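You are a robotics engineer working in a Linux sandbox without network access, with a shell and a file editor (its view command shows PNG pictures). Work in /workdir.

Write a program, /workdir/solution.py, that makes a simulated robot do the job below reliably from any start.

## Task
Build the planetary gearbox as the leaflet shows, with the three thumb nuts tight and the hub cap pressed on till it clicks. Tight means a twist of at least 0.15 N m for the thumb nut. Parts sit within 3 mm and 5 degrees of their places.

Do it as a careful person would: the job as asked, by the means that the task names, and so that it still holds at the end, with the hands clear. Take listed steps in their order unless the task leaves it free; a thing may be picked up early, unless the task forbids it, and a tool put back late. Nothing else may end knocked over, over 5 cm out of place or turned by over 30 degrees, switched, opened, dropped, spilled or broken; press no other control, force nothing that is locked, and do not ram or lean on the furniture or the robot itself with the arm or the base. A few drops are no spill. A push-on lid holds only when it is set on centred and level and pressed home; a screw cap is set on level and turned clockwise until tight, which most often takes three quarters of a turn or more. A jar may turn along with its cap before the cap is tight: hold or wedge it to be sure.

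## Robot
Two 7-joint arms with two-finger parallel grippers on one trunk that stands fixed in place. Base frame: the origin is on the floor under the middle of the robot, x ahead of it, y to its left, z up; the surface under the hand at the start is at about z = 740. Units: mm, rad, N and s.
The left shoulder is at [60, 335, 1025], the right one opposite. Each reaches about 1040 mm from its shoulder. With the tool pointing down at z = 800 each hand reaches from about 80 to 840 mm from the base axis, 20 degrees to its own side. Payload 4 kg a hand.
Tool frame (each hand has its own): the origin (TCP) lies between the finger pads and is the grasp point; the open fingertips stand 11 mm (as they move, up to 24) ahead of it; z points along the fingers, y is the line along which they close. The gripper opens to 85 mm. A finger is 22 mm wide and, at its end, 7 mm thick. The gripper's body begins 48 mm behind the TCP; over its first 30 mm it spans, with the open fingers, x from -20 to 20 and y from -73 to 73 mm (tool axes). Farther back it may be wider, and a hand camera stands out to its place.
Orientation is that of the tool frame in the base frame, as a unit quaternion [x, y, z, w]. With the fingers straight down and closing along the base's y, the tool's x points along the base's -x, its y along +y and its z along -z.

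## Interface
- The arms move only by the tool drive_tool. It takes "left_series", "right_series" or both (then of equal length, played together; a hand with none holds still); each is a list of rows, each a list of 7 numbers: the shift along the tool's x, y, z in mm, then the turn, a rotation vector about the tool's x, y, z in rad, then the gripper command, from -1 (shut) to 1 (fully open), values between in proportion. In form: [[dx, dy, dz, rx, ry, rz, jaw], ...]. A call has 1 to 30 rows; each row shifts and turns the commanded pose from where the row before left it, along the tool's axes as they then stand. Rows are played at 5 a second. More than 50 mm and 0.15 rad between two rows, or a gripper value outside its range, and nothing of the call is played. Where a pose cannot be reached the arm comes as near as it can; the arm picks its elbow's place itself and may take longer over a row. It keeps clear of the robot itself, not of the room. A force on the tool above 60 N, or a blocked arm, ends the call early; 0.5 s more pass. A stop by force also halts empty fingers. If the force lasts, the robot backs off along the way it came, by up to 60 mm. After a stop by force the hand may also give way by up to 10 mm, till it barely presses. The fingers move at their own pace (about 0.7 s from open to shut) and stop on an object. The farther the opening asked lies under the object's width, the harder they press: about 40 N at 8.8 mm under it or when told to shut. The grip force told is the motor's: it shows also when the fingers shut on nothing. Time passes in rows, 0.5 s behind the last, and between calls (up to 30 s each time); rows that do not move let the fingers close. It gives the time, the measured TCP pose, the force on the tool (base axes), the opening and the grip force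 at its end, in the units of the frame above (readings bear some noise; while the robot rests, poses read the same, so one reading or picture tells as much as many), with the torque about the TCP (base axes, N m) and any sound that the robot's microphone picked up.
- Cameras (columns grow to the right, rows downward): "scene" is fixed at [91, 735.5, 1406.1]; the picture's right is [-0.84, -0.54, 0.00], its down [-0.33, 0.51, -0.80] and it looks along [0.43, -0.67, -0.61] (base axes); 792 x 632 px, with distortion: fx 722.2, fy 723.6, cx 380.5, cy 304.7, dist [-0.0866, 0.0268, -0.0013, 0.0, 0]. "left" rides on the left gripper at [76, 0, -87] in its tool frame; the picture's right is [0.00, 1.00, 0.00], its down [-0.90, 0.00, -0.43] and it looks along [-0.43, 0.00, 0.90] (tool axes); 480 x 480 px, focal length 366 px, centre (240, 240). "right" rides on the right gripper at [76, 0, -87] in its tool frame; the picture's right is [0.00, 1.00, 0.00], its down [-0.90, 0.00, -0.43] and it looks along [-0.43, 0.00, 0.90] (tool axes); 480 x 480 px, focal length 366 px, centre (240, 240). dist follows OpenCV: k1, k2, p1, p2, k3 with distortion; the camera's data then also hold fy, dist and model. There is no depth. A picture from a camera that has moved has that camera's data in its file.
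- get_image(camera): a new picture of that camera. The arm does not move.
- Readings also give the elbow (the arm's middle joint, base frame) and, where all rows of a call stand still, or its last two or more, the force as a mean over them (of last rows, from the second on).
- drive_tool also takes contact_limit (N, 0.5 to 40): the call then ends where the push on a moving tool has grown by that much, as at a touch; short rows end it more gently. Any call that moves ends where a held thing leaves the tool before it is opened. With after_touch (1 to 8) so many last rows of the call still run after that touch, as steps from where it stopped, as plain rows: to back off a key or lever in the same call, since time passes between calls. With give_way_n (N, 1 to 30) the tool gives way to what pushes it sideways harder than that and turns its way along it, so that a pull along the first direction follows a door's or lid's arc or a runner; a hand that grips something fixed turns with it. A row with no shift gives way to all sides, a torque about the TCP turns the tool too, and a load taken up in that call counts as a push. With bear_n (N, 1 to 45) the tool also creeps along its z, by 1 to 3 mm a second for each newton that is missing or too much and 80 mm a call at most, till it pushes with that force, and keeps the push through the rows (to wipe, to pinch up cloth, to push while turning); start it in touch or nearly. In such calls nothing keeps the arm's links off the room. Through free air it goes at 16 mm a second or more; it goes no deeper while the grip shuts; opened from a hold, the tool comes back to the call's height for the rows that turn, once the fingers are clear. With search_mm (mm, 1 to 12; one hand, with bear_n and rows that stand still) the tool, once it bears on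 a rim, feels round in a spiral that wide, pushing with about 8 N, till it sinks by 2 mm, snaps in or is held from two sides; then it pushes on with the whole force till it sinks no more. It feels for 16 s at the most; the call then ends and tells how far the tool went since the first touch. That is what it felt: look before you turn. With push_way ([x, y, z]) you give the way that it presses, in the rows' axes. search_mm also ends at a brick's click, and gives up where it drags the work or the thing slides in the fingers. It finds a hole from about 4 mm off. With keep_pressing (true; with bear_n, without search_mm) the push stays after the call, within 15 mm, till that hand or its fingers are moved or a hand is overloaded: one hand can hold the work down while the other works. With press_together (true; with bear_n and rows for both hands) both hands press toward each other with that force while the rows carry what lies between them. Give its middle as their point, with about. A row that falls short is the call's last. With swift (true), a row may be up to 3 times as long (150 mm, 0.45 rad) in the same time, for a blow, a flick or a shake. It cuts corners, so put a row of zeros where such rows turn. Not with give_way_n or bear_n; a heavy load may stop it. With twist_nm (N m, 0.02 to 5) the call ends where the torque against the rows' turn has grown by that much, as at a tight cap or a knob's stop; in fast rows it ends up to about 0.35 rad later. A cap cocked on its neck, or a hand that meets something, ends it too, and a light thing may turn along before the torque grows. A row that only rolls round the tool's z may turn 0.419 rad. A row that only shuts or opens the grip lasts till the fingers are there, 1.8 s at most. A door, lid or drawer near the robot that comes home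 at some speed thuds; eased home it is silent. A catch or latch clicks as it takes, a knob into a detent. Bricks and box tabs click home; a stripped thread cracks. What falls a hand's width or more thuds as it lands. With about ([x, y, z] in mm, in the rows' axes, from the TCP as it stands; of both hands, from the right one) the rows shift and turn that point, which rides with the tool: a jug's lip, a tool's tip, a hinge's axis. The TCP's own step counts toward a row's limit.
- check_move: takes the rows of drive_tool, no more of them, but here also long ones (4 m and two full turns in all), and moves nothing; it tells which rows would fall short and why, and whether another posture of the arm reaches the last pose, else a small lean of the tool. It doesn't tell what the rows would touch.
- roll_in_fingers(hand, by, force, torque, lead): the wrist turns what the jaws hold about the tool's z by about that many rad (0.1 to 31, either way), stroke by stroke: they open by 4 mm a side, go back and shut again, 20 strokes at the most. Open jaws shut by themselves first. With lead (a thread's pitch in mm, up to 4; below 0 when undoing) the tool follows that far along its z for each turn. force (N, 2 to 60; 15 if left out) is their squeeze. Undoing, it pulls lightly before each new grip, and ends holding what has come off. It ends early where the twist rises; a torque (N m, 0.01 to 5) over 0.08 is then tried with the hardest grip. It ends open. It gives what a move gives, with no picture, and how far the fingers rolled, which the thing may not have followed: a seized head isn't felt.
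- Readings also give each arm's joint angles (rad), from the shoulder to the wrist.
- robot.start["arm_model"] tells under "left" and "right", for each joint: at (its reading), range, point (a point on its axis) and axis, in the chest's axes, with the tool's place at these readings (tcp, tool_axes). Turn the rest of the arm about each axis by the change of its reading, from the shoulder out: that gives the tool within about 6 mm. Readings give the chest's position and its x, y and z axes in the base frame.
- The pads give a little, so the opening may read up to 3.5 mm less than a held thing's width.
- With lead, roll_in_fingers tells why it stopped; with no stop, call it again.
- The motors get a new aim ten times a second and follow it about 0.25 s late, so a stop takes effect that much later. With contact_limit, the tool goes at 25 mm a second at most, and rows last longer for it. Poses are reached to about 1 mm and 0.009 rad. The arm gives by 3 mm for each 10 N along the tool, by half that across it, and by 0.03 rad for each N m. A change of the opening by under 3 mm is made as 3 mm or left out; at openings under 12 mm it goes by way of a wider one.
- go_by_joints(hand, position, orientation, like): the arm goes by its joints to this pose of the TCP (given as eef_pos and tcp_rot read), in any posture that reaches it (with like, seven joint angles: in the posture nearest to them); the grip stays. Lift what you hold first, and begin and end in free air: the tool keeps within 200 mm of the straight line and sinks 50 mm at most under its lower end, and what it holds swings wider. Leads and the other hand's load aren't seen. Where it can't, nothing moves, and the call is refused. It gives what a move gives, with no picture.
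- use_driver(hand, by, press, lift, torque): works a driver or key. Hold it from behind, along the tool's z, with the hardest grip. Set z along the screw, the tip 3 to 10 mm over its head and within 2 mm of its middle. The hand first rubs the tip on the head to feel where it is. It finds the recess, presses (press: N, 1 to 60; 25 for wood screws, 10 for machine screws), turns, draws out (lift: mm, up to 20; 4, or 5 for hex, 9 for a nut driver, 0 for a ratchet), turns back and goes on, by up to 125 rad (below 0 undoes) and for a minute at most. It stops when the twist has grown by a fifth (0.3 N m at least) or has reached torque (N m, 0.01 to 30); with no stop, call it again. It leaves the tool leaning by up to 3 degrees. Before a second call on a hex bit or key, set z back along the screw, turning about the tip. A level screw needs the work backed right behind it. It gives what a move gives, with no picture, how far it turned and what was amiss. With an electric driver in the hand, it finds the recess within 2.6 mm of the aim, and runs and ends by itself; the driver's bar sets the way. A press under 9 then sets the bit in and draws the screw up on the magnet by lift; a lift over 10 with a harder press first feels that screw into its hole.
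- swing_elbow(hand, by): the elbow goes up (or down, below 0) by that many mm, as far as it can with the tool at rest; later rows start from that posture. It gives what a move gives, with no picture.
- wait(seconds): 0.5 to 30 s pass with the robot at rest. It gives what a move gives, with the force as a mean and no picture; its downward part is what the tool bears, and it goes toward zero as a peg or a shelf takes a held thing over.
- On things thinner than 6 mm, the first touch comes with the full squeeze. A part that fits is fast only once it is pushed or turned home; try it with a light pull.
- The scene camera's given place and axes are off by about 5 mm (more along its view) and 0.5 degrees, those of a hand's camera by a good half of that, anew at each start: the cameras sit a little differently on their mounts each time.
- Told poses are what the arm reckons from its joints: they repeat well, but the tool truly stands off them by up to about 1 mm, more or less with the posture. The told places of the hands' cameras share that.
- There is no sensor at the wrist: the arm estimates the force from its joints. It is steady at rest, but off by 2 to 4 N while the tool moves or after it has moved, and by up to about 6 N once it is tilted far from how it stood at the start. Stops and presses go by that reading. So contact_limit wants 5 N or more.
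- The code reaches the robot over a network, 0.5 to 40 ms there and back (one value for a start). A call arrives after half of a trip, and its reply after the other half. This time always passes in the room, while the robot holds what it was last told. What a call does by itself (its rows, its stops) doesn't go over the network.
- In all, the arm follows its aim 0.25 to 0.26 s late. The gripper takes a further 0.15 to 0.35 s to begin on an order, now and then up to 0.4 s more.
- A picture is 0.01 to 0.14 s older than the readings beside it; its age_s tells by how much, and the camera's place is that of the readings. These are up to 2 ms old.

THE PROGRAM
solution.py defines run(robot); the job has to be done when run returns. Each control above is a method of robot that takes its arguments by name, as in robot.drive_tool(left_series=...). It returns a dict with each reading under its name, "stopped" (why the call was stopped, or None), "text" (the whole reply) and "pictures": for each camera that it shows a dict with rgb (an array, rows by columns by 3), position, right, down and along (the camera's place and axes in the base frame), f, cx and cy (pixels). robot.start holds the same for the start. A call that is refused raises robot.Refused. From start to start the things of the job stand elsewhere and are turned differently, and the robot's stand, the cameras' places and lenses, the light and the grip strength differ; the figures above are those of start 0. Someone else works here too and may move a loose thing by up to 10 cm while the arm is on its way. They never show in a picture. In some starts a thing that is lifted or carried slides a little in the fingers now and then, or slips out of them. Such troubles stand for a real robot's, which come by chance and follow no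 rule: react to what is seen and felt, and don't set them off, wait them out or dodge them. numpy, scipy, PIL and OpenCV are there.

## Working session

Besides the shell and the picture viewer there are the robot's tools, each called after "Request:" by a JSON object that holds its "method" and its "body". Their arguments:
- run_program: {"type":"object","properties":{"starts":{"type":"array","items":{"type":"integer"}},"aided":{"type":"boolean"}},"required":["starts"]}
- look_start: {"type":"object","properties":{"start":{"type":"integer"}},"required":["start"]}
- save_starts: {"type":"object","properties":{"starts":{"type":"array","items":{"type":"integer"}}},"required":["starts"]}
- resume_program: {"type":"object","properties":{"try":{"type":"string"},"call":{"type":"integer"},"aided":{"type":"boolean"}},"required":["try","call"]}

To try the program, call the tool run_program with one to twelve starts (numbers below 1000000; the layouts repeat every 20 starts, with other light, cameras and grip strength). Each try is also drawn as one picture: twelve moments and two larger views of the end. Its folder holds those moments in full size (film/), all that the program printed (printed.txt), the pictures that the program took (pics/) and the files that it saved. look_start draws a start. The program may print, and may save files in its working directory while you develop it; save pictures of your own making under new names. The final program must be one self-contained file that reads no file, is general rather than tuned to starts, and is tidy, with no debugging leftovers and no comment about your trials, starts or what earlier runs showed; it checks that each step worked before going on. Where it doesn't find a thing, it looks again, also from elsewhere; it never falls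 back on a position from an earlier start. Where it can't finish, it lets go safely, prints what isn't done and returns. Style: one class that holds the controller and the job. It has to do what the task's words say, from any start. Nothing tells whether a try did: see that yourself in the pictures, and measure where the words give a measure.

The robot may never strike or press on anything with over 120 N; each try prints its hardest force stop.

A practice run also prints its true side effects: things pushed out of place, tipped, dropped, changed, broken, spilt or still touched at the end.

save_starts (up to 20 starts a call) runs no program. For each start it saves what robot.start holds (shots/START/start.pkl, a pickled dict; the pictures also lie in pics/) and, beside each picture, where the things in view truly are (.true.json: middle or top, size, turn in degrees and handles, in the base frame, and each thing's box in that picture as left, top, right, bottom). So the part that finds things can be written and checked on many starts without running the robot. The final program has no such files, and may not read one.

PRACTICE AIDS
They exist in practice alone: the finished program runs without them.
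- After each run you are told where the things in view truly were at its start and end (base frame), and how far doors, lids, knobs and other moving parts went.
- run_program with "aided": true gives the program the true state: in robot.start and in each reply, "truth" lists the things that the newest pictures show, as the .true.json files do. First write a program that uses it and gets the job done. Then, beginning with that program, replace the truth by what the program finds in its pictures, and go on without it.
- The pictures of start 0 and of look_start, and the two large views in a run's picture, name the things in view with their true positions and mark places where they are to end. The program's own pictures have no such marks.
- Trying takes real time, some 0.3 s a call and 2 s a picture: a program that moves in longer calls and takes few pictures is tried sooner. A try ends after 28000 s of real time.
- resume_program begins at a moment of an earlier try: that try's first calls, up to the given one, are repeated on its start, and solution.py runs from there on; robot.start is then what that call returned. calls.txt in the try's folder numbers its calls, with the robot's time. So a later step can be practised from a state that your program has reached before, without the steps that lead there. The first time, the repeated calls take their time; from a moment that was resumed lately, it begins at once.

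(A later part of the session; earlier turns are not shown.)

```bash
cd /workdir && cat dev/i_fasten.py && echo ------- && cat dev/T.py && echo ------ && cat dev/E10.py
```

```text
    # ------------------------------------------------------------------ the nuts and the cap

    def stroke_start(self, hand, seat):
        """The wrist's turn from which it can make a whole clockwise stroke over this seat."""
        x, y, _ = self.carry(self.plate, (seat.x, seat.y, 0)) - self.shoulder(hand)
        return min(np.arctan2(y, x) + SIDE[hand] * 0.85 + STROKE / 2, 2.6)

    def insist(self, hand, poses):
        """Plays these poses, whether or not the work lets the tool follow them."""
        if self.drive(hand, poses):
            self.aim[hand] = self.tool(hand)
            raise Setback("the arm was stopped")

    def roll(self, hand, angle):
        """Turns the tool about its own axis, clockwise as seen from behind it."""
        count = int(abs(angle) / 0.41) + 1
        self.insist(hand, [self.aim[hand] @ self.spin(angle * (k + 1) / count) for k in range(count)])

    def stroke(self, hand, angle):
        """Turns the nut between the fingers with a grip so light that it slips before the plate would turn."""
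        self.opening[hand] = GRIPS["nut"].width - 2.5
        self.insist(hand, [self.aim[hand], self.lifted(self.aim[hand], -0.1 - THREAD_PITCH * angle / (2 * np.pi))])
        self.roll(hand, angle)

    def watch_nut(self, hand, seat, heights=(0,)):
        """Measures the nut on its pin, at about one of these heights over its seat. Returns its height and turn."""
        view, slack = self.look(hand), (0.2, 0.2, 1.5 if len(heights) > 1 else 0.2, 0.005, 0.005, 0.2)
        if not self.track_plate(view):
            raise Setback("the plate is not where it was")
        guesses = [self.plate @ self.pose((seat.x, seat.y, seat.z + z), (0, 0, turn))
                   for z in heights for turn in self.turns("nut")]
        best = self.best(self.fit("nut", guess, [view], slack, (3, 2, 1.5, 1, 1)) for guess in guesses)
        if best.support < SEEN - 0.1 * (len(heights) == 1):
            raise Setback("the nut is not seen on its pin")
        seen = np.linalg.inv(self.plate) @ best.pose
        self.built[-1] = "nut", self.pose((seat.x, seat.y, seen[2, 3]), (0, 0, self.yaw(seen)))
        return seen[2, 3], self.yaw(seen)

    def over_seat(self, hand, seat, z, width, turn):
        """The tool's pose on the seat's axis, with its fingertips at this height over the plate's underside."""
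        return self.upright(hand, self.carry(self.plate, (seat.x, seat.y, z + self.tip(width))), turn)

    def twist(self, hand):
        return self.reading[hand + "_ft_torque"][2]

    def run_down(self, hand, seat):
        """Spins the nut down its thread, stroke by stroke, till it has all but reached the spider.

        Returns the twists that the wrist felt with no load.
        """
        grip, turn = GRIPS["nut"], self.stroke_start(hand, seat)
        if not self.reach(hand, self.over_seat(hand, seat, HOVER + 8, grip.width, turn), opening=grip.width + 8):
            raise Setback("the nut is out of reach")
        idle, pins, offset, left = [], [], np.zeros(3), 0.4
        for _ in range(18):
            z, _ = self.watch_nut(hand, seat, (0, 2.5, 5, 7))
            idle.append(self.twist(hand))
            pins.append(self.carry(self.plate, (seat.x, seat.y, 0)) * (1, 1, 0))
            if z < seat.z + left:
                return idle
            if len(pins) > 1:  # a stroke off the pin's axis drags the plate along
                offset = np.clip(offset - 0.4 * (pins[-1] - pins[-2]), -1.5, 1.5)
            tool = self.pose(offset) @ self.over_seat(hand, seat, z + grip.levels[0], grip.width, turn)
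            if self.steer(hand, tool, 0.6, step=5, contact_limit=9):
                raise Setback("the fingers touch something beside the nut")
            angle = min((z - seat.z - 0.2) / THREAD_PITCH * 2 * np.pi, STROKE)
            left = 0.4 if angle == STROKE else 1.0
            self.stroke(hand, angle)
            self.move(hand, opening=grip.width + 8, rest=1)
            self.roll(hand, -angle)
        raise Setback("the nut does not go down its thread")

    def press_on(self, hand, tool, force):
        """Sets the shut fingertips on what lies just under this pose, and presses with the force."""
        self.move(hand, self.lifted(self.aim[hand], max(tool[2, 3] + 6 - self.aim[hand][2, 3], 0)), step=8)
        self.move(hand, self.lifted(tool, 6), rest=1)
        self.move(hand, opening=0, rest=1)
        self.steer(hand, self.lifted(tool, 2))
        for _ in range(9):
            if self.bear(hand, tool, force, 0) < 1.5:
                break
        if self.reading[hand + "_force"][2] < 0.8 * force:
            raise Setback("the fingers find nothing to press on")

    def astray(self, hand, tool):
        return (self.tool(hand) - tool)[:3, 3] * (1, 1, 0)

    def bear(self, hand, tool, force, angle):
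        """Keeps the fingertips on this pose with the force, and turns them by the angle. Returns how much deeper it aims."""
        inward = (self.shoulder(hand) - tool[:3, 3]) * (1, 1, 0)
        astray = self.astray(hand, tool)
        if np.linalg.norm(astray) > 6 or self.tool(hand)[2, 3] < tool[2, 3] - 6:
            raise Setback("the fingers do not stay on the part")
        room = ARM_GIVE - (self.tool(hand) - self.aim[hand])[2, 3]
        depth = min((0.2 if angle else 0.55) * (force - self.reading[hand + "_force"][2]), 8, room)
        shift = depth * (0.19 * inward / np.linalg.norm(inward) - UP)
        shift -= astray * max(1 - 1.2 / (np.linalg.norm(astray) + 1e-9), 0)
        self.insist(hand, [self.pose(shift * s) @ self.aim[hand] @ self.spin(angle * s) for s in (0.5, 1, 1)])
        return depth

    def ease_off(self, hand, tool):
        """Takes the push away and lifts the fingertips over this pose."""
        free = self.aim[hand].copy()
        free[:3, 3] = tool[:3, 3] + 8 * UP
        self.move(hand, free, step=9, rest=1)

    def tighten(self, hand, seat):
        """Twists the nut under the pressed fingertips till they slip on it. Returns the twists felt as they slip."""
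        step, twists = np.radians(15), []
        _, before = self.watch_nut(hand, seat)
        tool = self.over_seat(hand, seat, seat.z + self.models["nut"].height, 0, self.stroke_start(hand, seat))
        self.press_on(hand, tool, NUT_PRESS)
        for _ in range(round(STROKE / step)):
            self.bear(hand, tool, NUT_PRESS, step)
            _, turn = self.watch_nut(hand, seat)
            lags = abs(self.wrap(turn - before, 2 * step)) < 0.6 * step
            twists, before = twists + [self.twist(hand)] if lags else [], turn
            if len(twists) == 3 or np.linalg.norm(self.astray(hand, tool)) > 4.5:
                break
        self.ease_off(hand, tool)
        return twists

    def screw_down(self, seat):
        """Runs the nut down, and tightens it at least twice over, till the twist is felt."""
        hand = self.nearer_hand(self.carry(self.plate, (seat.x, seat.y, HOVER + 30)))
        idle, slips = self.run_down(hand, seat), []
        for _ in range(5):
            idle.append(self.twist(hand))
            twists = self.tighten(hand, seat)
            slips += [twists] * (len(twists) > 1)
            if len(slips) > 1 and np.mean(slips[-2] + slips[-1]) - np.mean(idle) > TIGHT:
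                return
        raise Setback("the nut is not felt to be tight")

    def snap_cap(self, seat):
        hand = self.nearer_hand(self.carry(self.plate, (0, 0, seat.z + 50)))
        tool = self.over_seat(hand, seat, seat.z + self.models["cap"].height + 1, 0, 0)
        if not self.reach(hand, self.lifted(tool, 15), opening=0):
            raise Setback("the cap is out of reach")
        self.press_on(hand, tool, CAP_PRESS)
        self.ease_off(hand, tool)
        if not self.clicked:
            raise Setback("the cap has not clicked")
-------


class Lab(Dev):
    def truth(self, hand, seat):
        out = self.robot.get_image(camera=hand)
        at = self.carry(self.plate, (seat.x, seat.y, 0))
        T = out['truth']
        nuts = [t for t in T if 'nut' in t['name'] and np.hypot(*(np.array(t['centre'][:2]) - at[:2])) < 20]
        pl = [t for t in T if t['name'] == 'gearbox plate']
        if not getattr(self, 'shown', 0): self.shown = 1; tr(nuts, pl)
        return (nuts[0]['yaw'] - pl[0]['yaw'] if nuts and pl else None), pl and (*pl[0]['centre'][:2], pl[0]['yaw'])

    def note(self, hand, seat, what=''):
        r = self.reading
        tr(f'  #{self.robot.n} {what} truth', self.truth(hand, seat), 'F', r[hand + '_force'], 'Q', r[hand + '_ft_torque'], 'at', (self.tool(hand) - self.plate @ self.pose((seat.x, seat.y, seat.z + 14.1 + 24.2)))[:3, 3], 'w', self.width(hand), r[hand + '_grasp_force'])

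    def side(self, hand, seat, angle, opening, n=1):
        grip, turn = GRIPS['nut'], self.stroke_start(hand, seat)
        self.track_plate(self.look(hand))
        self.steer(hand, self.over_seat(hand, seat, seat.z + grip.levels[0], grip.width, turn), 0.6, step=5)
        self.move(hand, opening=opening, rest=2)
        for _ in range(n):
            self.roll(hand, angle); self.note(hand, seat, f'side {opening}')
        self.move(hand, opening=33, rest=1); self.roll(hand, -angle * n); self.note(hand, seat, 'open')


def true_yaw(g, hand, seat, what=''):
    back = g.aim[hand]
    if 5 < g.width(hand) < 28: g.move(hand, opening=33, rest=1)
    g.move(hand, g.lifted(back, 25), step=10)
    place = g.carry(g.plate, (seat.x, seat.y, seat.z))
    g.track_plate(g.look_at(hand, place, (10, 0, 95), g.wrist_turn(hand, back)[2].clip(-1.2, 1.2)))
    tr('  TRUE', what, g.truth(hand, seat))


def drag(g, hand, seat, most, steps=16, lever=9.0, force=45, along='y', step=5):
    turn = g.stroke_start(hand, seat) - 0.8
    mid = g.over_seat(hand, seat, seat.z + 14.1, 0, turn)
    tool = mid @ g.pose((0, lever + 7, 0) if along == 'y' else (lever + 11, 0, 0))
    g.reach(hand, g.lifted(tool, 15), opening=0)
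    g.watch_nut(hand, seat)
    mid = g.over_seat(hand, seat, seat.z + 14.1, 0, turn)
    tool = mid @ g.pose((0, lever + 7, 0) if along == 'y' else (lever + 11, 0, 0))
    g.steer(hand, g.lifted(tool, 3)); F0 = np.array(g.reading[hand + '_force'])
    g.press_on(hand, tool, force)
    axis = mid[:3, 3]
    for k in range(steps):
        r = (g.tool(hand)[:3, 3] - axis) * (1, 1, 0); F = np.array(g.reading[hand + '_force']) - F0; Q = g.reading[hand + '_ft_torque'][2]
        u = r / np.linalg.norm(r); t = np.cross(UP, u)
        try: z, a = GearboxBuilder.watch_nut(g, hand, seat)
        except Setback: a = np.nan
        tr(f'   {k} r {np.linalg.norm(r):.1f} ang {np.degrees(np.arctan2(r[1], r[0])):.1f} Ft {F @ t:.1f} Fr {F @ u:.1f} Fz {F[2]:.1f} Q {Q} T {Q + np.cross(r, F)[2] / 1000:.2f} yaw {np.degrees(a) % 30:.1f} dz {g.tool(hand)[2, 3] - tool[2, 3]:.1f} plate', g.plate[:2, 3], f'{np.degrees(g.yaw(g.plate)):.1f}')
        if F @ t > most: break
        g.insist(hand, [g.pose(-t * np.radians(step) * 16 * s) @ g.aim[hand] for s in (0.5, 1, 1, 1)])
    here = g.tool(hand); tool[:2, 3] = here[:2, 3]
    g.ease_off(hand, tool)


def axial(g, hand, seat, opening=0):
    grip, turn = GRIPS['nut'], g.stroke_start(hand, seat) - 1
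    tool = g.over_seat(hand, seat, seat.z + 9, grip.width, turn)
    g.reach(hand, g.lifted(tool, 15), opening=33); g.track_plate(g.look(hand))
    tool = g.over_seat(hand, seat, seat.z + 9, grip.width, turn)
    g.steer(hand, tool); g.move(hand, opening=opening, rest=2)
    z0, f0, out = g.tool(hand)[2, 3], g.reading[hand + '_force'][2], []
    for k in range(14):
        g.insist(hand, [g.lifted(g.aim[hand], -1.5)] * 3)
        out.append(f"{g.tool(hand)[2, 3] - z0:.1f}:{g.reading[hand + '_force'][2] - f0:.1f}")
        if g.tool(hand)[2, 3] - z0 < -4.5: break
    tr('  AXIAL told', g.reading[hand + '_grasp_force'], ' '.join(out))
    g.move(hand, tool, rest=1); g.move(hand, opening=33, rest=1); g.move(hand, g.lifted(tool, 15))


def side(g, hand, seat, opening, n=8, step=10):
    grip, turn = GRIPS['nut'], g.stroke_start(hand, seat) - 0.5
    g.reach(hand, g.over_seat(hand, seat, seat.z + 20, grip.width, turn), opening=33); g.track_plate(g.look(hand))
    g.steer(hand, g.over_seat(hand, seat, seat.z + grip.levels[0], grip.width, turn), 0.4, step=5)
    idle, Q = [], []
    for _ in range(n):
        g.roll(hand, np.radians(2)); idle.append(g.reading[hand + '_ft_torque'][2])
    g.move(hand, opening=opening, rest=2)
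    g.roll(hand, np.radians(30))
    for _ in range(n):
        g.roll(hand, np.radians(step)); Q.append(g.reading[hand + '_ft_torque'][2])
    tr(f'  SIDE told {g.reading[hand + "_grasp_force"]} idle {np.mean(idle):.3f} slip {np.mean(Q):.3f} net {np.mean(Q) - np.mean(idle):.3f}', idle, Q)
    g.move(hand, opening=33, rest=1)


def press(g, hand, seat, roll=0.0, level=0.0, steps=4, step=15, opening=0, lean=(0, 0), force=45, hold=1.2, stop=4.5):
    turn = g.stroke_start(hand, seat) + roll
    g.reach(hand, g.over_seat(hand, seat, seat.z + 24, 0, turn), opening=opening); g.track_plate(g.look(hand))
    tool = g.over_seat(hand, seat, seat.z + 14.1, 0, turn)
    tip = g.carry(tool, (0, 0, 24.2))
    tool = g.pose(tip, np.radians([*lean, 0])) @ g.pose(-tip) @ tool
    g.steer(hand, g.lifted(tool, 2))
    inward = (g.shoulder(hand) - tool[:3, 3]) * (1, 1, 0); inward /= np.linalg.norm(inward)
    out = []
    def bear(angle):
        here = g.tool(hand); astray = g.astray(hand, tool)
        room = 34 - np.linalg.norm((here - g.aim[hand])[:3, 3])
        depth = min((0.2 if angle else 0.55) * (force - g.reading[hand + '_force'][2]), 8, room)
        shift = depth * (0.19 * inward - UP) - astray * max(1 - hold / (np.linalg.norm(astray) + 1e-9), 0)
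        tilt = level * np.cross(here[:3, 2], tool[:3, 2]) * (g.reading[hand + '_force'][2] > 10)
        p = g.aim[hand][:3, 3]
        g.insist(hand, [g.pose(p + shift * s, tilt * s) @ g.pose(-p) @ g.aim[hand] @ g.spin(angle * s) for s in (0.5, 1, 1)])
        here = g.tool(hand)
        if angle or depth < 1.5: out.append(f"[l{np.degrees(-here[:2, 2]).round(1)} a{g.astray(hand, tool)[:2].round(1)} F{np.round(g.reading[hand + '_force'])} Q{g.reading[hand + '_ft_torque'][2]}]")
        return depth
    try:
        for _ in range(9):
            if bear(0) < 1.5: break
        for _ in range(steps):
            bear(np.radians(step))
            if np.linalg.norm(g.astray(hand, tool)) > stop: break
    except Setback as e: out.append(str(e))
    free = g.upright(hand, tool[:3, 3] + 8 * UP, g.wrist_turn(hand, g.aim[hand])[2]); g.move(hand, free, step=9, rest=1)
    tr('    ', ' '.join(out))


def reseat(g, hand, seat):
    for roll in (-1.2, -2.0):
        press(g, hand, seat, roll, 0.6, 4, -15)
    side(g, hand, seat, 22.5, 3, 45)


def run(robot):
    g = Lab(robot)
    try:
        experiment(g)
    except Exception as e:
        tr('!! CRASH', traceback.format_exc()); print('CRASH', repr(e)[:200])
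    finally:
        g.keep('end')
        g.save()


------


def experiment(g):
    g.restore('028_start30', 'f13'); g.robot.n = 541
    seat, hand = LEAFLET[13], 'left'
    g.run_down(hand, seat)
    side(g, hand, seat, 22.5, 4, 35); side(g, hand, seat, 22.5, 2, 25); true_yaw(g, hand, seat, 'light'); g.keep('light')
    for z in (5.5, 20):
        t = g.stroke_start(hand, seat)
        g.reach(hand, g.over_seat(hand, seat, seat.z + z, 25, t), opening=33); out = []
        for k in range(14):
            out.append(np.degrees(GearboxBuilder.watch_nut(g, hand, seat)[1]) % 30); g.roll(hand, np.radians(5))
        tr('  yaws', z, np.round(out, 1))
    side(g, hand, seat, 0, 6, 5); true_yaw(g, hand, seat, 'hard')
    axial(g, hand, seat)
    for kw in (dict(), dict(level=.6), dict(level=.6, roll=-1.57), dict(roll=-1.57), dict(level=.6, steps=10, hold=0.5, stop=6)):
        press(g, hand, seat, **kw); true_yaw(g, hand, seat, kw)
        reseat(g, hand, seat); true_yaw(g, hand, seat, 'reseated')
```

```bash
cd /workdir && cat dev/a_head.py dev/a_const.py && echo ------- && cat dev/X_log.py && cat dev/build.sh && wc -l dev/*.py
```

```text
"""Builds the planetary gearbox of the leaflet with two arms and their hand cameras.

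Lengths are in mm and angles in rad. A pose is a 4 x 4 matrix. A part's own frame has its
origin in the middle of its foot and z along its axis, as it stands in the gearbox.
"""
from collections import namedtuple
from contextlib import suppress
from types import SimpleNamespace

import cv2
import numpy as np
from scipy.optimize import least_squares
from scipy.spatial.transform import Rotation

Lobed = namedtuple("Lobed", "count corners")  # the corners of one lobe, as (degrees, radius)
# edges names those of a solid's outer edges that show in pictures: (f)oot, (t)op, (s)ides
Solid = namedtuple("Solid", "foot top outer inner edges x y", defaults=(0, "fts", 0, 0))
Rim = namedtuple("Rim", "z outline x y", defaults=(0, 0))
# fold: in how many turns about its axis a shape looks the same (0: in all)
Shape = namedtuple("Shape", "colour fold solids rims gap", defaults=((), 1.0))
Fit = namedtuple("Fit", "pose support count")
Part = namedtuple("Part", "name pose support hand")  # hand: whose camera has measured it
# band: the heights where the pads may bear; levels: those that the fingertips may go down to;
# fold and phase (degrees): the ways round the part's axis; middle: how far from that axis;
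# ledge: the height of what stands out under the band
Grip = namedtuple("Grip", "width band levels fold phase middle ledge", defaults=(24, 0, 0, -np.inf))
# tool is the tool's pose in the part's frame
Hold = namedtuple("Hold", "hand tool width opening cost")
# goal is the pose to which the part is carried: its seat, or else a better place on the table
Plan = namedtuple("Plan", "cost part hold goal seats")
# entry: the height where the part meets its pin or hole; across and period (degrees): how the fingers may stand
# play: how far above its seat the part may stand when it is let go
Seat = namedtuple("Seat", "name x y z entry across period play", defaults=(0, 0, 3.0))

UP = np.array([0.0, 0.0, 1.0])
TABLE = 740.0
BOARD_TOP = TABLE + 9
PEG_SHOULDER = BOARD_TOP + 5.5
SIDE = {"left": 1, "right": -1}
OTHER = {"left": "right", "right": "left"}

# The robot
DOWN = np.diag([-1.0, 1.0, -1.0, 1.0])
FINGER_REACH = ((0, 21, 34, 51, 68, 85), (24.2, 24.2, 23.2, 20.7, 17.0, 11.0))
CAMERA_PLACE = (76.3, 0.0, -87.2)
CAMERA_AXES = ((0, -0.9024, -0.4309), (1, 0, 0), (0, -0.4309, 0.9024))
SHOULDER = (60.0, 335.0, 1025.0)
RESTING_JOINTS = [-0.16, 0.0, 0.0, 1.9, 0.0, 1.25, 1.73]
WRIST_BEHIND_TCP = 309.4
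UPPER_ARM, FOREARM = 420.7, 314.3
HAND_BODY = [((-20, -73, -78), (20, 73, -48)), ((55, -19, -110), (100, 19, -84)), ((-57, -38, -125), (40, 38, -86)),
             ((-40, -45, -170), (82, 45, -140))]
WRIST = ((-50, -50, -370), (50, 50, -170))

# Pictures and maps
FAINT_EDGE = 0.03
SEEN = 0.35  # the least support of a shape that is really there
PLAIN = 0.52  # the support of a fit that leaves no doubt
MAP_CORNER, MAP_CELL, MAP_SIZE = np.array([150.0, -860.0]), 2.0, (400, 860)

# Handling
TRIES = 10
LEVEL = np.radians(7)
APPROACH = 36.0
HOVER = 64.0
NUDGES = ((0, 0), (0, 0), (-0.7, 0), (0.7, 0), (0, 0.7), (0, -0.7), (-1.4, 0), (1.4, 0))
WRIGGLES = {"planet": (0.12, -0.24, -0.12, 0.48, -0.24), "ring": (0.04, -0.08, -0.04, 0.16, -0.08), "wheel": (0.14,) * 9}
THREAD_PITCH = 1.25
STROKE = np.radians(210)
TIGHT = 0.15  # N m
NUT_PRESS, CAP_PRESS = 45.0, 32.0  # N
ARM_GIVE = 36.0  # how far the aim may lie under the pressing tool before the arm counts as blocked

# The things of the job
PINS = [(36 * np.cos(a), 36 * np.sin(a)) for a in np.radians([90, 210, 330])]
SCREWS = [(x, y) for x in (-65, 65) for y in (-65, 65)]
PLATE_EDGE = Lobed(4, [(41.08, 103.48), (43.6, 105.86), (46.4, 105.86), (48.92, 103.48)])
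BOARD_EDGE = Lobed(2, [(42.955, 198.12), (137.045, 198.12)])
TEETH = Lobed(12, [(-7.9, 14.5), (-6.6, 17.7), (-2.4, 20.7), (2.4, 20.7), (6.6, 17.7), (7.9, 14.5)])
RING_TEETH = Lobed(36, [(-3.5, 57.3), (-2.5, 53.8), (-1.0, 51.2), (1.0, 51.2), (2.5, 53.8), (3.5, 57.3)])
SOCKET = Lobed(6, [(0, 7.2)])
KNURL = Lobed(12, [(-15, 11.6), (0, 12.5)])
WHEEL_EDGE = Lobed(8, [(-22.5, 22.9), (-12, 23.7), (-4, 24.9), (4, 24.9), (12, 23.7)])
SPIDER_HUB = [(a, 17) for a in np.linspace(111.4, 188.6, 9)]
SPIDER_BOSS = 36j + 10.4j * np.exp(1j * np.radians(np.arange(-143, 144, 11)))
SPIDER_ARMS = Lobed(3, [(77.5, 28.5), (102.5, 28.5)] + SPIDER_HUB)
SPIDER_EDGE = Lobed(3, [(np.angle(p, deg=True), abs(p)) for p in SPIDER_BOSS] + SPIDER_HUB)
SHAPES = {
    "plate": Shape("grey", 1, [Solid(0, 7.6, PLATE_EDGE, 0, "t")] + [Solid(8, 50, 3.8, 0, "s", *p) for p in PINS],
                   [Rim(9.9, 65.15), Rim(9.9, 58.15), Rim(16.1, 2.8)] + [Rim(7.0, 4.2, *p) for p in SCREWS]
                   + [Rim(52, 2.95, *p) for p in PINS] + [Rim(8.6, 6.3, *p) for p in PINS + [(0, 0)]], 2.0),
    "board": Shape("wood", 2, [Solid(0, 9, BOARD_EDGE, 0, "t")], (), 5.0),
    "bearing": Shape("grey", 0, [Solid(0, 7, 10.9, 4.6, "s")],
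                     [Rim(z, r) for z in (0, 7) for r in (10.55, 9.35, 6.2, 4.6)], 0.8),
    "sun": Shape("yellow", 6, [Solid(0, 7, 14.3, 11, "f"), Solid(7, 13.9, 14.6, 0, "t"), Solid(1.5, 12, TEETH, 14, "ft"),
                               Solid(14, 25, 10.1, SOCKET, "ts")], [Rim(0, 11), Rim(25, SOCKET)]),
    "planet": Shape("orange", 12, [Solid(0, 7, 14.3, 11, "f"), Solid(7, 13.9, 14.6, 7.9, "t"), Solid(1.5, 12, TEETH, 14, "ft")],
                    [Rim(0, 11), Rim(6.8, 7.8), Rim(13.3, 7.55)]),
    "ring": Shape("teal", 36, [Solid(0, 13.6, 64.4, 57.5, "ft"), Solid(0.8, 13.2, 60, RING_TEETH, "")],
                  [Rim(0.8, RING_TEETH), Rim(13.2, RING_TEETH)], 1.5),
    "spacer": Shape("grey", 0, [Solid(0, 18, 6.85, 4.7)], [Rim(0.6, 4.2), Rim(17.4, 4.2)], 0.7),
    "spider": Shape("grey", 3, [Solid(0.3, 7.7, SPIDER_ARMS, 11, "")] + [Solid(0.3, 7.7, 10.4, 5.5, "s", *p) for p in PINS],
                    [Rim(z, SPIDER_EDGE) for z in (0.3, 7.7)] + [Rim(z, 11) for z in (0.4, 7.6)]
                    + [Rim(z, 5.5, *p) for z in (0, 8) for p in PINS]),
    "nut": Shape("yellow", 12, [Solid(0, 4, 8, 5, "fs"), Solid(4, 14.1, KNURL, 5)], [Rim(0.6, 4.55), Rim(13.4, 4.55)], 0.8),
    "wheel": Shape("blue", 8, [Solid(0, 11, 6.5, 0, "fs"), Solid(11, 35, 7.8, 0, "fs"), Solid(35.3, 46.8, WHEEL_EDGE, 4.7)],
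                   [Rim(46.3, 4.25)]),
    "cap": Shape("grey", 0, [Solid(0.6, 5, 3.9, 0, "s"), Solid(5, 13.3, 11), Solid(13.3, 15.2, 9.2, 0, "t")], [Rim(0, 3.3)], 0.8),
}
TWO_FACED = ("bearing", "ring", "spacer", "spider")
GRIPS = {
    "bearing": Grip(22, (0.5, 6.5), (1.5,)),
    "sun": Grip(20, (14.5, 24.5), (15.5, 17.5), ledge=14.5),
    "planet": Grip(40.2, (2, 12), (3.5, 6), 12, 15),
    "ring": Grip(14, (1, 13), (3,), 36, 0, 57.8),
    "spacer": Grip(14, (1, 17), (10,)),
    "spider": Grip(63.5, (0.5, 7.5), (1.5,), 3, 0, 15.25),
    "nut": Grip(25, (4.5, 13.5), (5.5, 7.5)),
    "wheel": Grip(50, (36, 46), (37.5,)),
    "cap": Grip(22, (5.5, 13), (6.5,)),
}
# How far over its rim the fingertips have to reach to take a part by its two faces
FACE_BITES = {"bearing": 7, "sun": 14, "planet": 10, "spacer": 7, "spider": 12, "nut": 7.5}
# The least, the usual and the largest area in mm² of a part's patch in a picture from above
AREAS = {"bearing": (120, 400, 650), "sun": (650, 1150, 1900), "planet": (400, 1050, 1800), "ring": (5000, 14400, 20000),
         "spacer": (50, 170, 420), "spider": (600, 2400, 3500), "nut": (230, 470, 750), "wheel": (650, 2100, 3200),
         "cap": (170, 400, 650)}
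TALLEST = {"grey": 31, "yellow": 40, "orange": 42, "teal": 26, "blue": 60}
LEAFLET = [
    Seat("bearing", 0, 0, 9.5, 16, 0, 60),
    *[Seat("bearing", *pin, 9.5, 52, 120 * k, 180) for k, pin in enumerate(PINS)],
    Seat("sun", 0, 0, 9.5, 16.5),
    *[Seat("planet", *pin, 9.5, 23.5, 120 * k, 180) for k, pin in enumerate(PINS)],
    Seat("ring", 0, 0, 10, 23.5, 30, 120),
    *[Seat("spacer", *pin, 16.5, 52, 120 * k, 180) for k, pin in enumerate(PINS)],
    Seat("spider", 0, 0, 34.5, 52),
    *[Seat("nut", *pin, 42.8, 52, play=8.6) for pin in PINS],
    Seat("wheel", 0, 0, 24, 34.5),
    Seat("cap", 0, 0, 66.5, 71, play=3.6),
]
# Pegs and holders of the parts boards, from a board's middle
FIXTURES = {
    "left": [(-105, y) for y in (-90, -30, 30, 90)] + [(35, y) for y in (-70, 10, 90)],
    "right": [(-110, y) for y in (-85, -20, 40, 100)] + [(-30, -85), (88, -78)],
}


class Setback(Exception):
    """A step went wrong and can be tried anew."""


class Unfinished(Exception):
    """The job cannot go on."""


class GearboxBuilder:
    """The controller of both arms and the job."""

    def __init__(self, robot):
        self.robot = robot
        self.reading = robot.start
        self.models = {name: self.model(shape) for name, shape in SHAPES.items()}
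        self.nominal_mount = self.pose(CAMERA_PLACE, Rotation.from_matrix(CAMERA_AXES).as_matrix())
        self.mount = dict.fromkeys(SIDE, self.nominal_mount)
        self.aim = {hand: self.tool(hand) for hand in SIDE}
        self.opening = dict.fromkeys(SIDE, 85.0)
        self.random = np.random.default_rng(0)
        self.wood = {}
        self.plate = None
        self.boards = []
        self.ground = np.full(MAP_SIZE, TABLE, np.float32)
        self.clutter = self.ground.copy()
        self.top_of_table = np.ones(MAP_SIZE, bool)
        self.table_ends = dict.fromkeys(SIDE, np.inf)
        self.sightings = []
        self.built = []
        self.working = "left"
        self.held = None
        self.bad_grasps = []
        self.clicked = False

-------


import pickle, time, traceback, functools
np.set_printoptions(suppress=True, linewidth=200, precision=2)
TR = open('trace.txt', 'w')


def tr(*a):
    print(*a, file=TR, flush=True)


def ps(P):
    return f"{P[:3, 3]} r{np.degrees(Rotation.from_matrix(P[:3, :3]).as_rotvec()).round(1)}"


class Tap:
    def __init__(s, robot):
        s.r, s.n, s.start, s.Refused, s.calls = robot, 0, dict(robot.start), robot.Refused, []

    def __getattr__(s, name):
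        def f(**kw):
            out = getattr(s.r, name)(**kw)
            s.n += 1
            if name != 'get_image':
                h = kw.get('hand') or ('left' if 'left_series' in kw else 'right')
                s.calls.append((s.n, name, kw, {k: v for k, v in out.items() if k != 'pictures'}))
                o = {k: v for k, v in kw.items() if not k.endswith('series') and k != 'hand'}
                if out.get('heard'): tr(f"    #{s.n} HEARD {out['heard']}")
                if name != 'check_move' and out.get('stopped') and 'as much as was asked' not in out['stopped']:
                    tr(f"    #{s.n} t{out['t']:.0f} {name} {o} pos{np.array(out[h + '_eef_pos'])} F{np.array(out[h + '_force'])} w{out[h + '_width']} stop={str(out['stopped'])[:int(s.__dict__.get('chars', 110))]}")
            return out
        return f


class Dev(GearboxBuilder):
    def __init__(self, robot):
        super().__init__(Tap(robot))
        self.log, self.tag, self.states, self.t0 = [], '', {}, time.time()

    def make_view(self, hand, picture, tool, width):
        v = super().make_view(hand, picture, tool, width)
        import sys
        f, names = sys._getframe(2), []
        while f and len(names) < 3:
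            names.append(f.f_code.co_name); f = f.f_back
        self.log.append(dict(hand=hand, rgb=cv2.imencode('.png', picture['rgb'])[1], f=picture['f'], cx=picture['cx'], cy=picture['cy'], tool=tool, width=width,
                             tag=(self.tag, *names), t=self.reading['t'], plate=self.plate, built=list(self.built), held=self.held and dict(vars(self.held)), call=self.robot.n))
        return v

    def keep(self, key):
        import zlib
        self.states[key] = (self.robot.n, zlib.compress(pickle.dumps({k: v for k, v in vars(self).items() if k not in ('robot', 'models', 'log', 'states', 'reading', 't0', 'rng')}), 1))
        tr(f"== {key} call {self.robot.n} t{self.reading['t']:.0f} real {time.time() - self.t0:.0f}")

    def restore(self, run, key):
        import zlib
        n, st = pickle.load(open(f'/workdir/runs/{run}/log.pkl', 'rb'))['states'][key]
        vars(self).update(pickle.loads(zlib.decompress(st) if st[0] == 0x78 else st)); self.robot.n = n
        self.reading = self.robot.r.wait(seconds=0.5); self.robot.n += 1

    def save(self):
        pickle.dump(dict(log=self.log, mount=self.mount, wood=self.wood, plate=self.plate, boards=self.boards, states=self.states, calls=self.robot.calls), open('log.pkl', 'wb'))

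    def v(self):
        return f'v{len(self.log) - 1}'

    def install(self, seat):
        self.tag = seat.name
        self.keep(len(self.built)); tr(seat.name)
        return super().install(seat)

    def fasten(self, seat):
        self.keep(f'f{len(self.built) - 1}')
        return super().fasten(seat)

    def survey(self, views):
        super().survey(views); tr('  survey', views[0].hand, self.v(), len(self.sightings))

    def find_plate(self):
        super().find_plate(); tr('  find_plate', self.v(), ps(self.plate))

    def inspect(self, name, place, *a):
        p = super().inspect(name, place, *a)
        tr('  inspect', self.v(), place.round(), p and f'{p.pose[:3, 3]} tilt {np.degrees(self.tilt(p.pose)):.0f} s{p.support:.2f}')
        return p

    def find_fallen(self, name, earlier):
        t = time.time(); p = super().find_fallen(name, earlier)
        tr('  fallen', self.v(), p and f'{(np.linalg.inv(self.plate) @ p.pose)[:3, 3]} tilt {np.degrees(self.tilt(p.pose)):.0f} s{p.support:.2f}', f'{time.time() - t:.0f}s')
        return p

    def within_reach(self, hand, *goals):
        r = super().within_reach(hand, *goals)
        if not r: tr('  short', hand, self.robot.calls[-1][3]['text'][22:150])
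        return r

    def choose_plan(self, part, seat):
        t = time.time(); p = super().choose_plan(part, seat); hold = p.hold; W = p.part.pose @ hold.tool
        tr(f'  plan {hold.hand} {"seats" if p.seats else "SHIFT"} cost {p.cost:.1f}/{hold.cost:.1f} open {hold.opening} turn {np.degrees(self.wrist_turn(hold.hand, W)).round()} in tool {np.linalg.inv(hold.tool)[:3, 3]}',
           '' if p.seats else f'to {ps(p.goal)} turn {np.degrees(self.wrist_turn(hold.hand, p.goal @ hold.tool)).round()} {time.time() - t:.0f}s')
        return p

    def pick(self, part, hold):
        ok = super().pick(part, hold)
        tr('  pick', self.v(), ok, 'w', self.width(hold.hand), 'grip', self.reading[hold.hand + '_grasp_force'])
        return ok

    def measure_held(self, view):
        a = self.held.pose
        r = super().measure_held(view); b = self.held.pose
        d, w = b[:3, 3] - a[:3, 3], np.degrees(self.rotvec(b @ np.linalg.inv(a)))
        tr('  held', self.v(), 'shift', d, 'turn', w.round(1), f's{r.support:.2f}', 'SLID' if np.abs(d).max() > 1 or abs(w[1]) > 2 else '')
        return r

    def track_plate(self, view, *o):
        a = self.plate
        r = super().track_plate(view, *o); d, w = self.plate[:3, 3] - a[:3, 3], np.degrees(self.rotvec(self.plate @ np.linalg.inv(a)))
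        if not r or np.abs(d).max() > 1.2 or abs(w[2]) > .7: tr('  plate', self.v(), d, w, r)
        return r

    def off(self, hand, target):
        T = self.tool(hand)
        return (T[:3, :3].T @ (T @ self.held.pose - self.plate @ target)[:3, 3])[:2]

    def lower(self, hand, seat, target):
        o = self.off(hand, target)
        super().lower(hand, seat, target)
        tr(f'  lower gap {self.gap(hand, target):.1f}', o, self.off(hand, target), 'turn', np.degrees(self.wrist_turn(hand, self.tool(hand))).round())

    def wriggle(self, hand, seat, target):
        super().wriggle(hand, seat, target)
        if seat.name in WRIGGLES: tr(f'  wriggle gap {self.gap(hand, target):.1f}')

    def review(self, seat):
        n = len(self.built); fits = []; orig = self.fit
        def fit(name, *a, **k):
            f = orig(name, *a, **k)
            if name == seat.name and a[2][2] == 2: fits.append(f)
            return f
        self.fit = fit
        try: r = super().review(seat)
        finally: del self.fit
        b = max(fits, key=lambda f: f.support)
        tr('  review', self.v(), 'SEATED' if len(self.built) > n else 'STUCK' if r else 'ABSENT', (np.linalg.inv(self.plate) @ b.pose)[:3, 3] - (seat.x, seat.y, seat.z), f'tilt {np.degrees(self.tilt(b.pose)):.1f} s{b.support:.2f}', [round(float(np.degrees(self.yaw(p)) % 30)) for n, p in self.built if n in ('sun', 'planet')])
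        return r

    def watch_nut(self, hand, *args):
        z, a = super().watch_nut(hand, *args); r = self.reading
        tr(f'    nut {self.v()} z {z:.2f} yaw {np.degrees(a) % 30:.1f} Q {r[hand + "_ft_torque"][2]} F {r[hand + "_force"]} off', (self.tool(hand) - self.plate @ self.built[-1][1])[:2, 3])
        return z, a

    def tighten(self, hand, seat):
        q = super().tighten(hand, seat); tr(f'  tighten {q} Q after {self.reading[hand + "_ft_torque"][2]}')
        return q

    def run_down(self, hand, seat):
        p = self.plate; q = super().run_down(hand, seat); tr(f'  run_down {hand} idle {np.mean(q):.2f} n {len(q)} plate moved', (self.plate - p)[:2, 3], f'{np.degrees(self.yaw(self.plate) - self.yaw(p)):.1f}')
        return q

    def press_on(self, hand, tool, force):
        super().press_on(hand, tool, force); tr('  pressed', self.reading[hand + '_force'], 'Q', self.reading[hand + '_ft_torque'][2], (self.tool(hand) - tool)[:3, 3], (self.aim[hand] - tool)[:3, 3])


def print(*a, file=None, flush=False):
    import builtins
    if file is not None or not str(a[0]).startswith('the '): builtins.print(*[str(x)[:60] if file is None else x for x in a], file=file, flush=flush)
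    if file is None: builtins.print('!!', *a, file=TR, flush=True)
#!/bin/sh
# usage: build.sh [experiment file]; without one builds the final program
cd /workdir
if [ -n "$1" ]; then cat dev/a_head.py dev/a_const.py $(LC_ALL=C ls dev/[b-u]_*.py) dev/X_log.py "$@" > solution.py
else cat dev/a_head.py dev/a_const.py $(LC_ALL=C ls dev/[b-u]_*.py) dev/z_tail.py > solution.py; fi
python3 -m py_compile solution.py
    13 dev/E1.py
    18 dev/E10.py
    32 dev/E2.py
    25 dev/E3.py
    13 dev/E4.py
    27 dev/E5.py
    23 dev/E6.py
    65 dev/E7.py
    51 dev/E8.py
    40 dev/E9.py
    11 dev/F.py
    18 dev/R.py
    26 dev/S.py
    15 dev/SF.py
   136 dev/T.py
   167 dev/X_log.py
   167 dev/a_const.py
    14 dev/a_head.py
   106 dev/b_geom.py
    36 dev/base.py
   162 dev/c_fit.py
   198 dev/d_move.py
   369 dev/e_survey.py
   101 dev/f_room.py
   195 dev/g_pick.py
   141 dev/h_place.py
   144 dev/i_fasten.py
   112 dev/j_job.py
    81 dev/vis.py
     4 dev/z_tail.py
  2510 total
```

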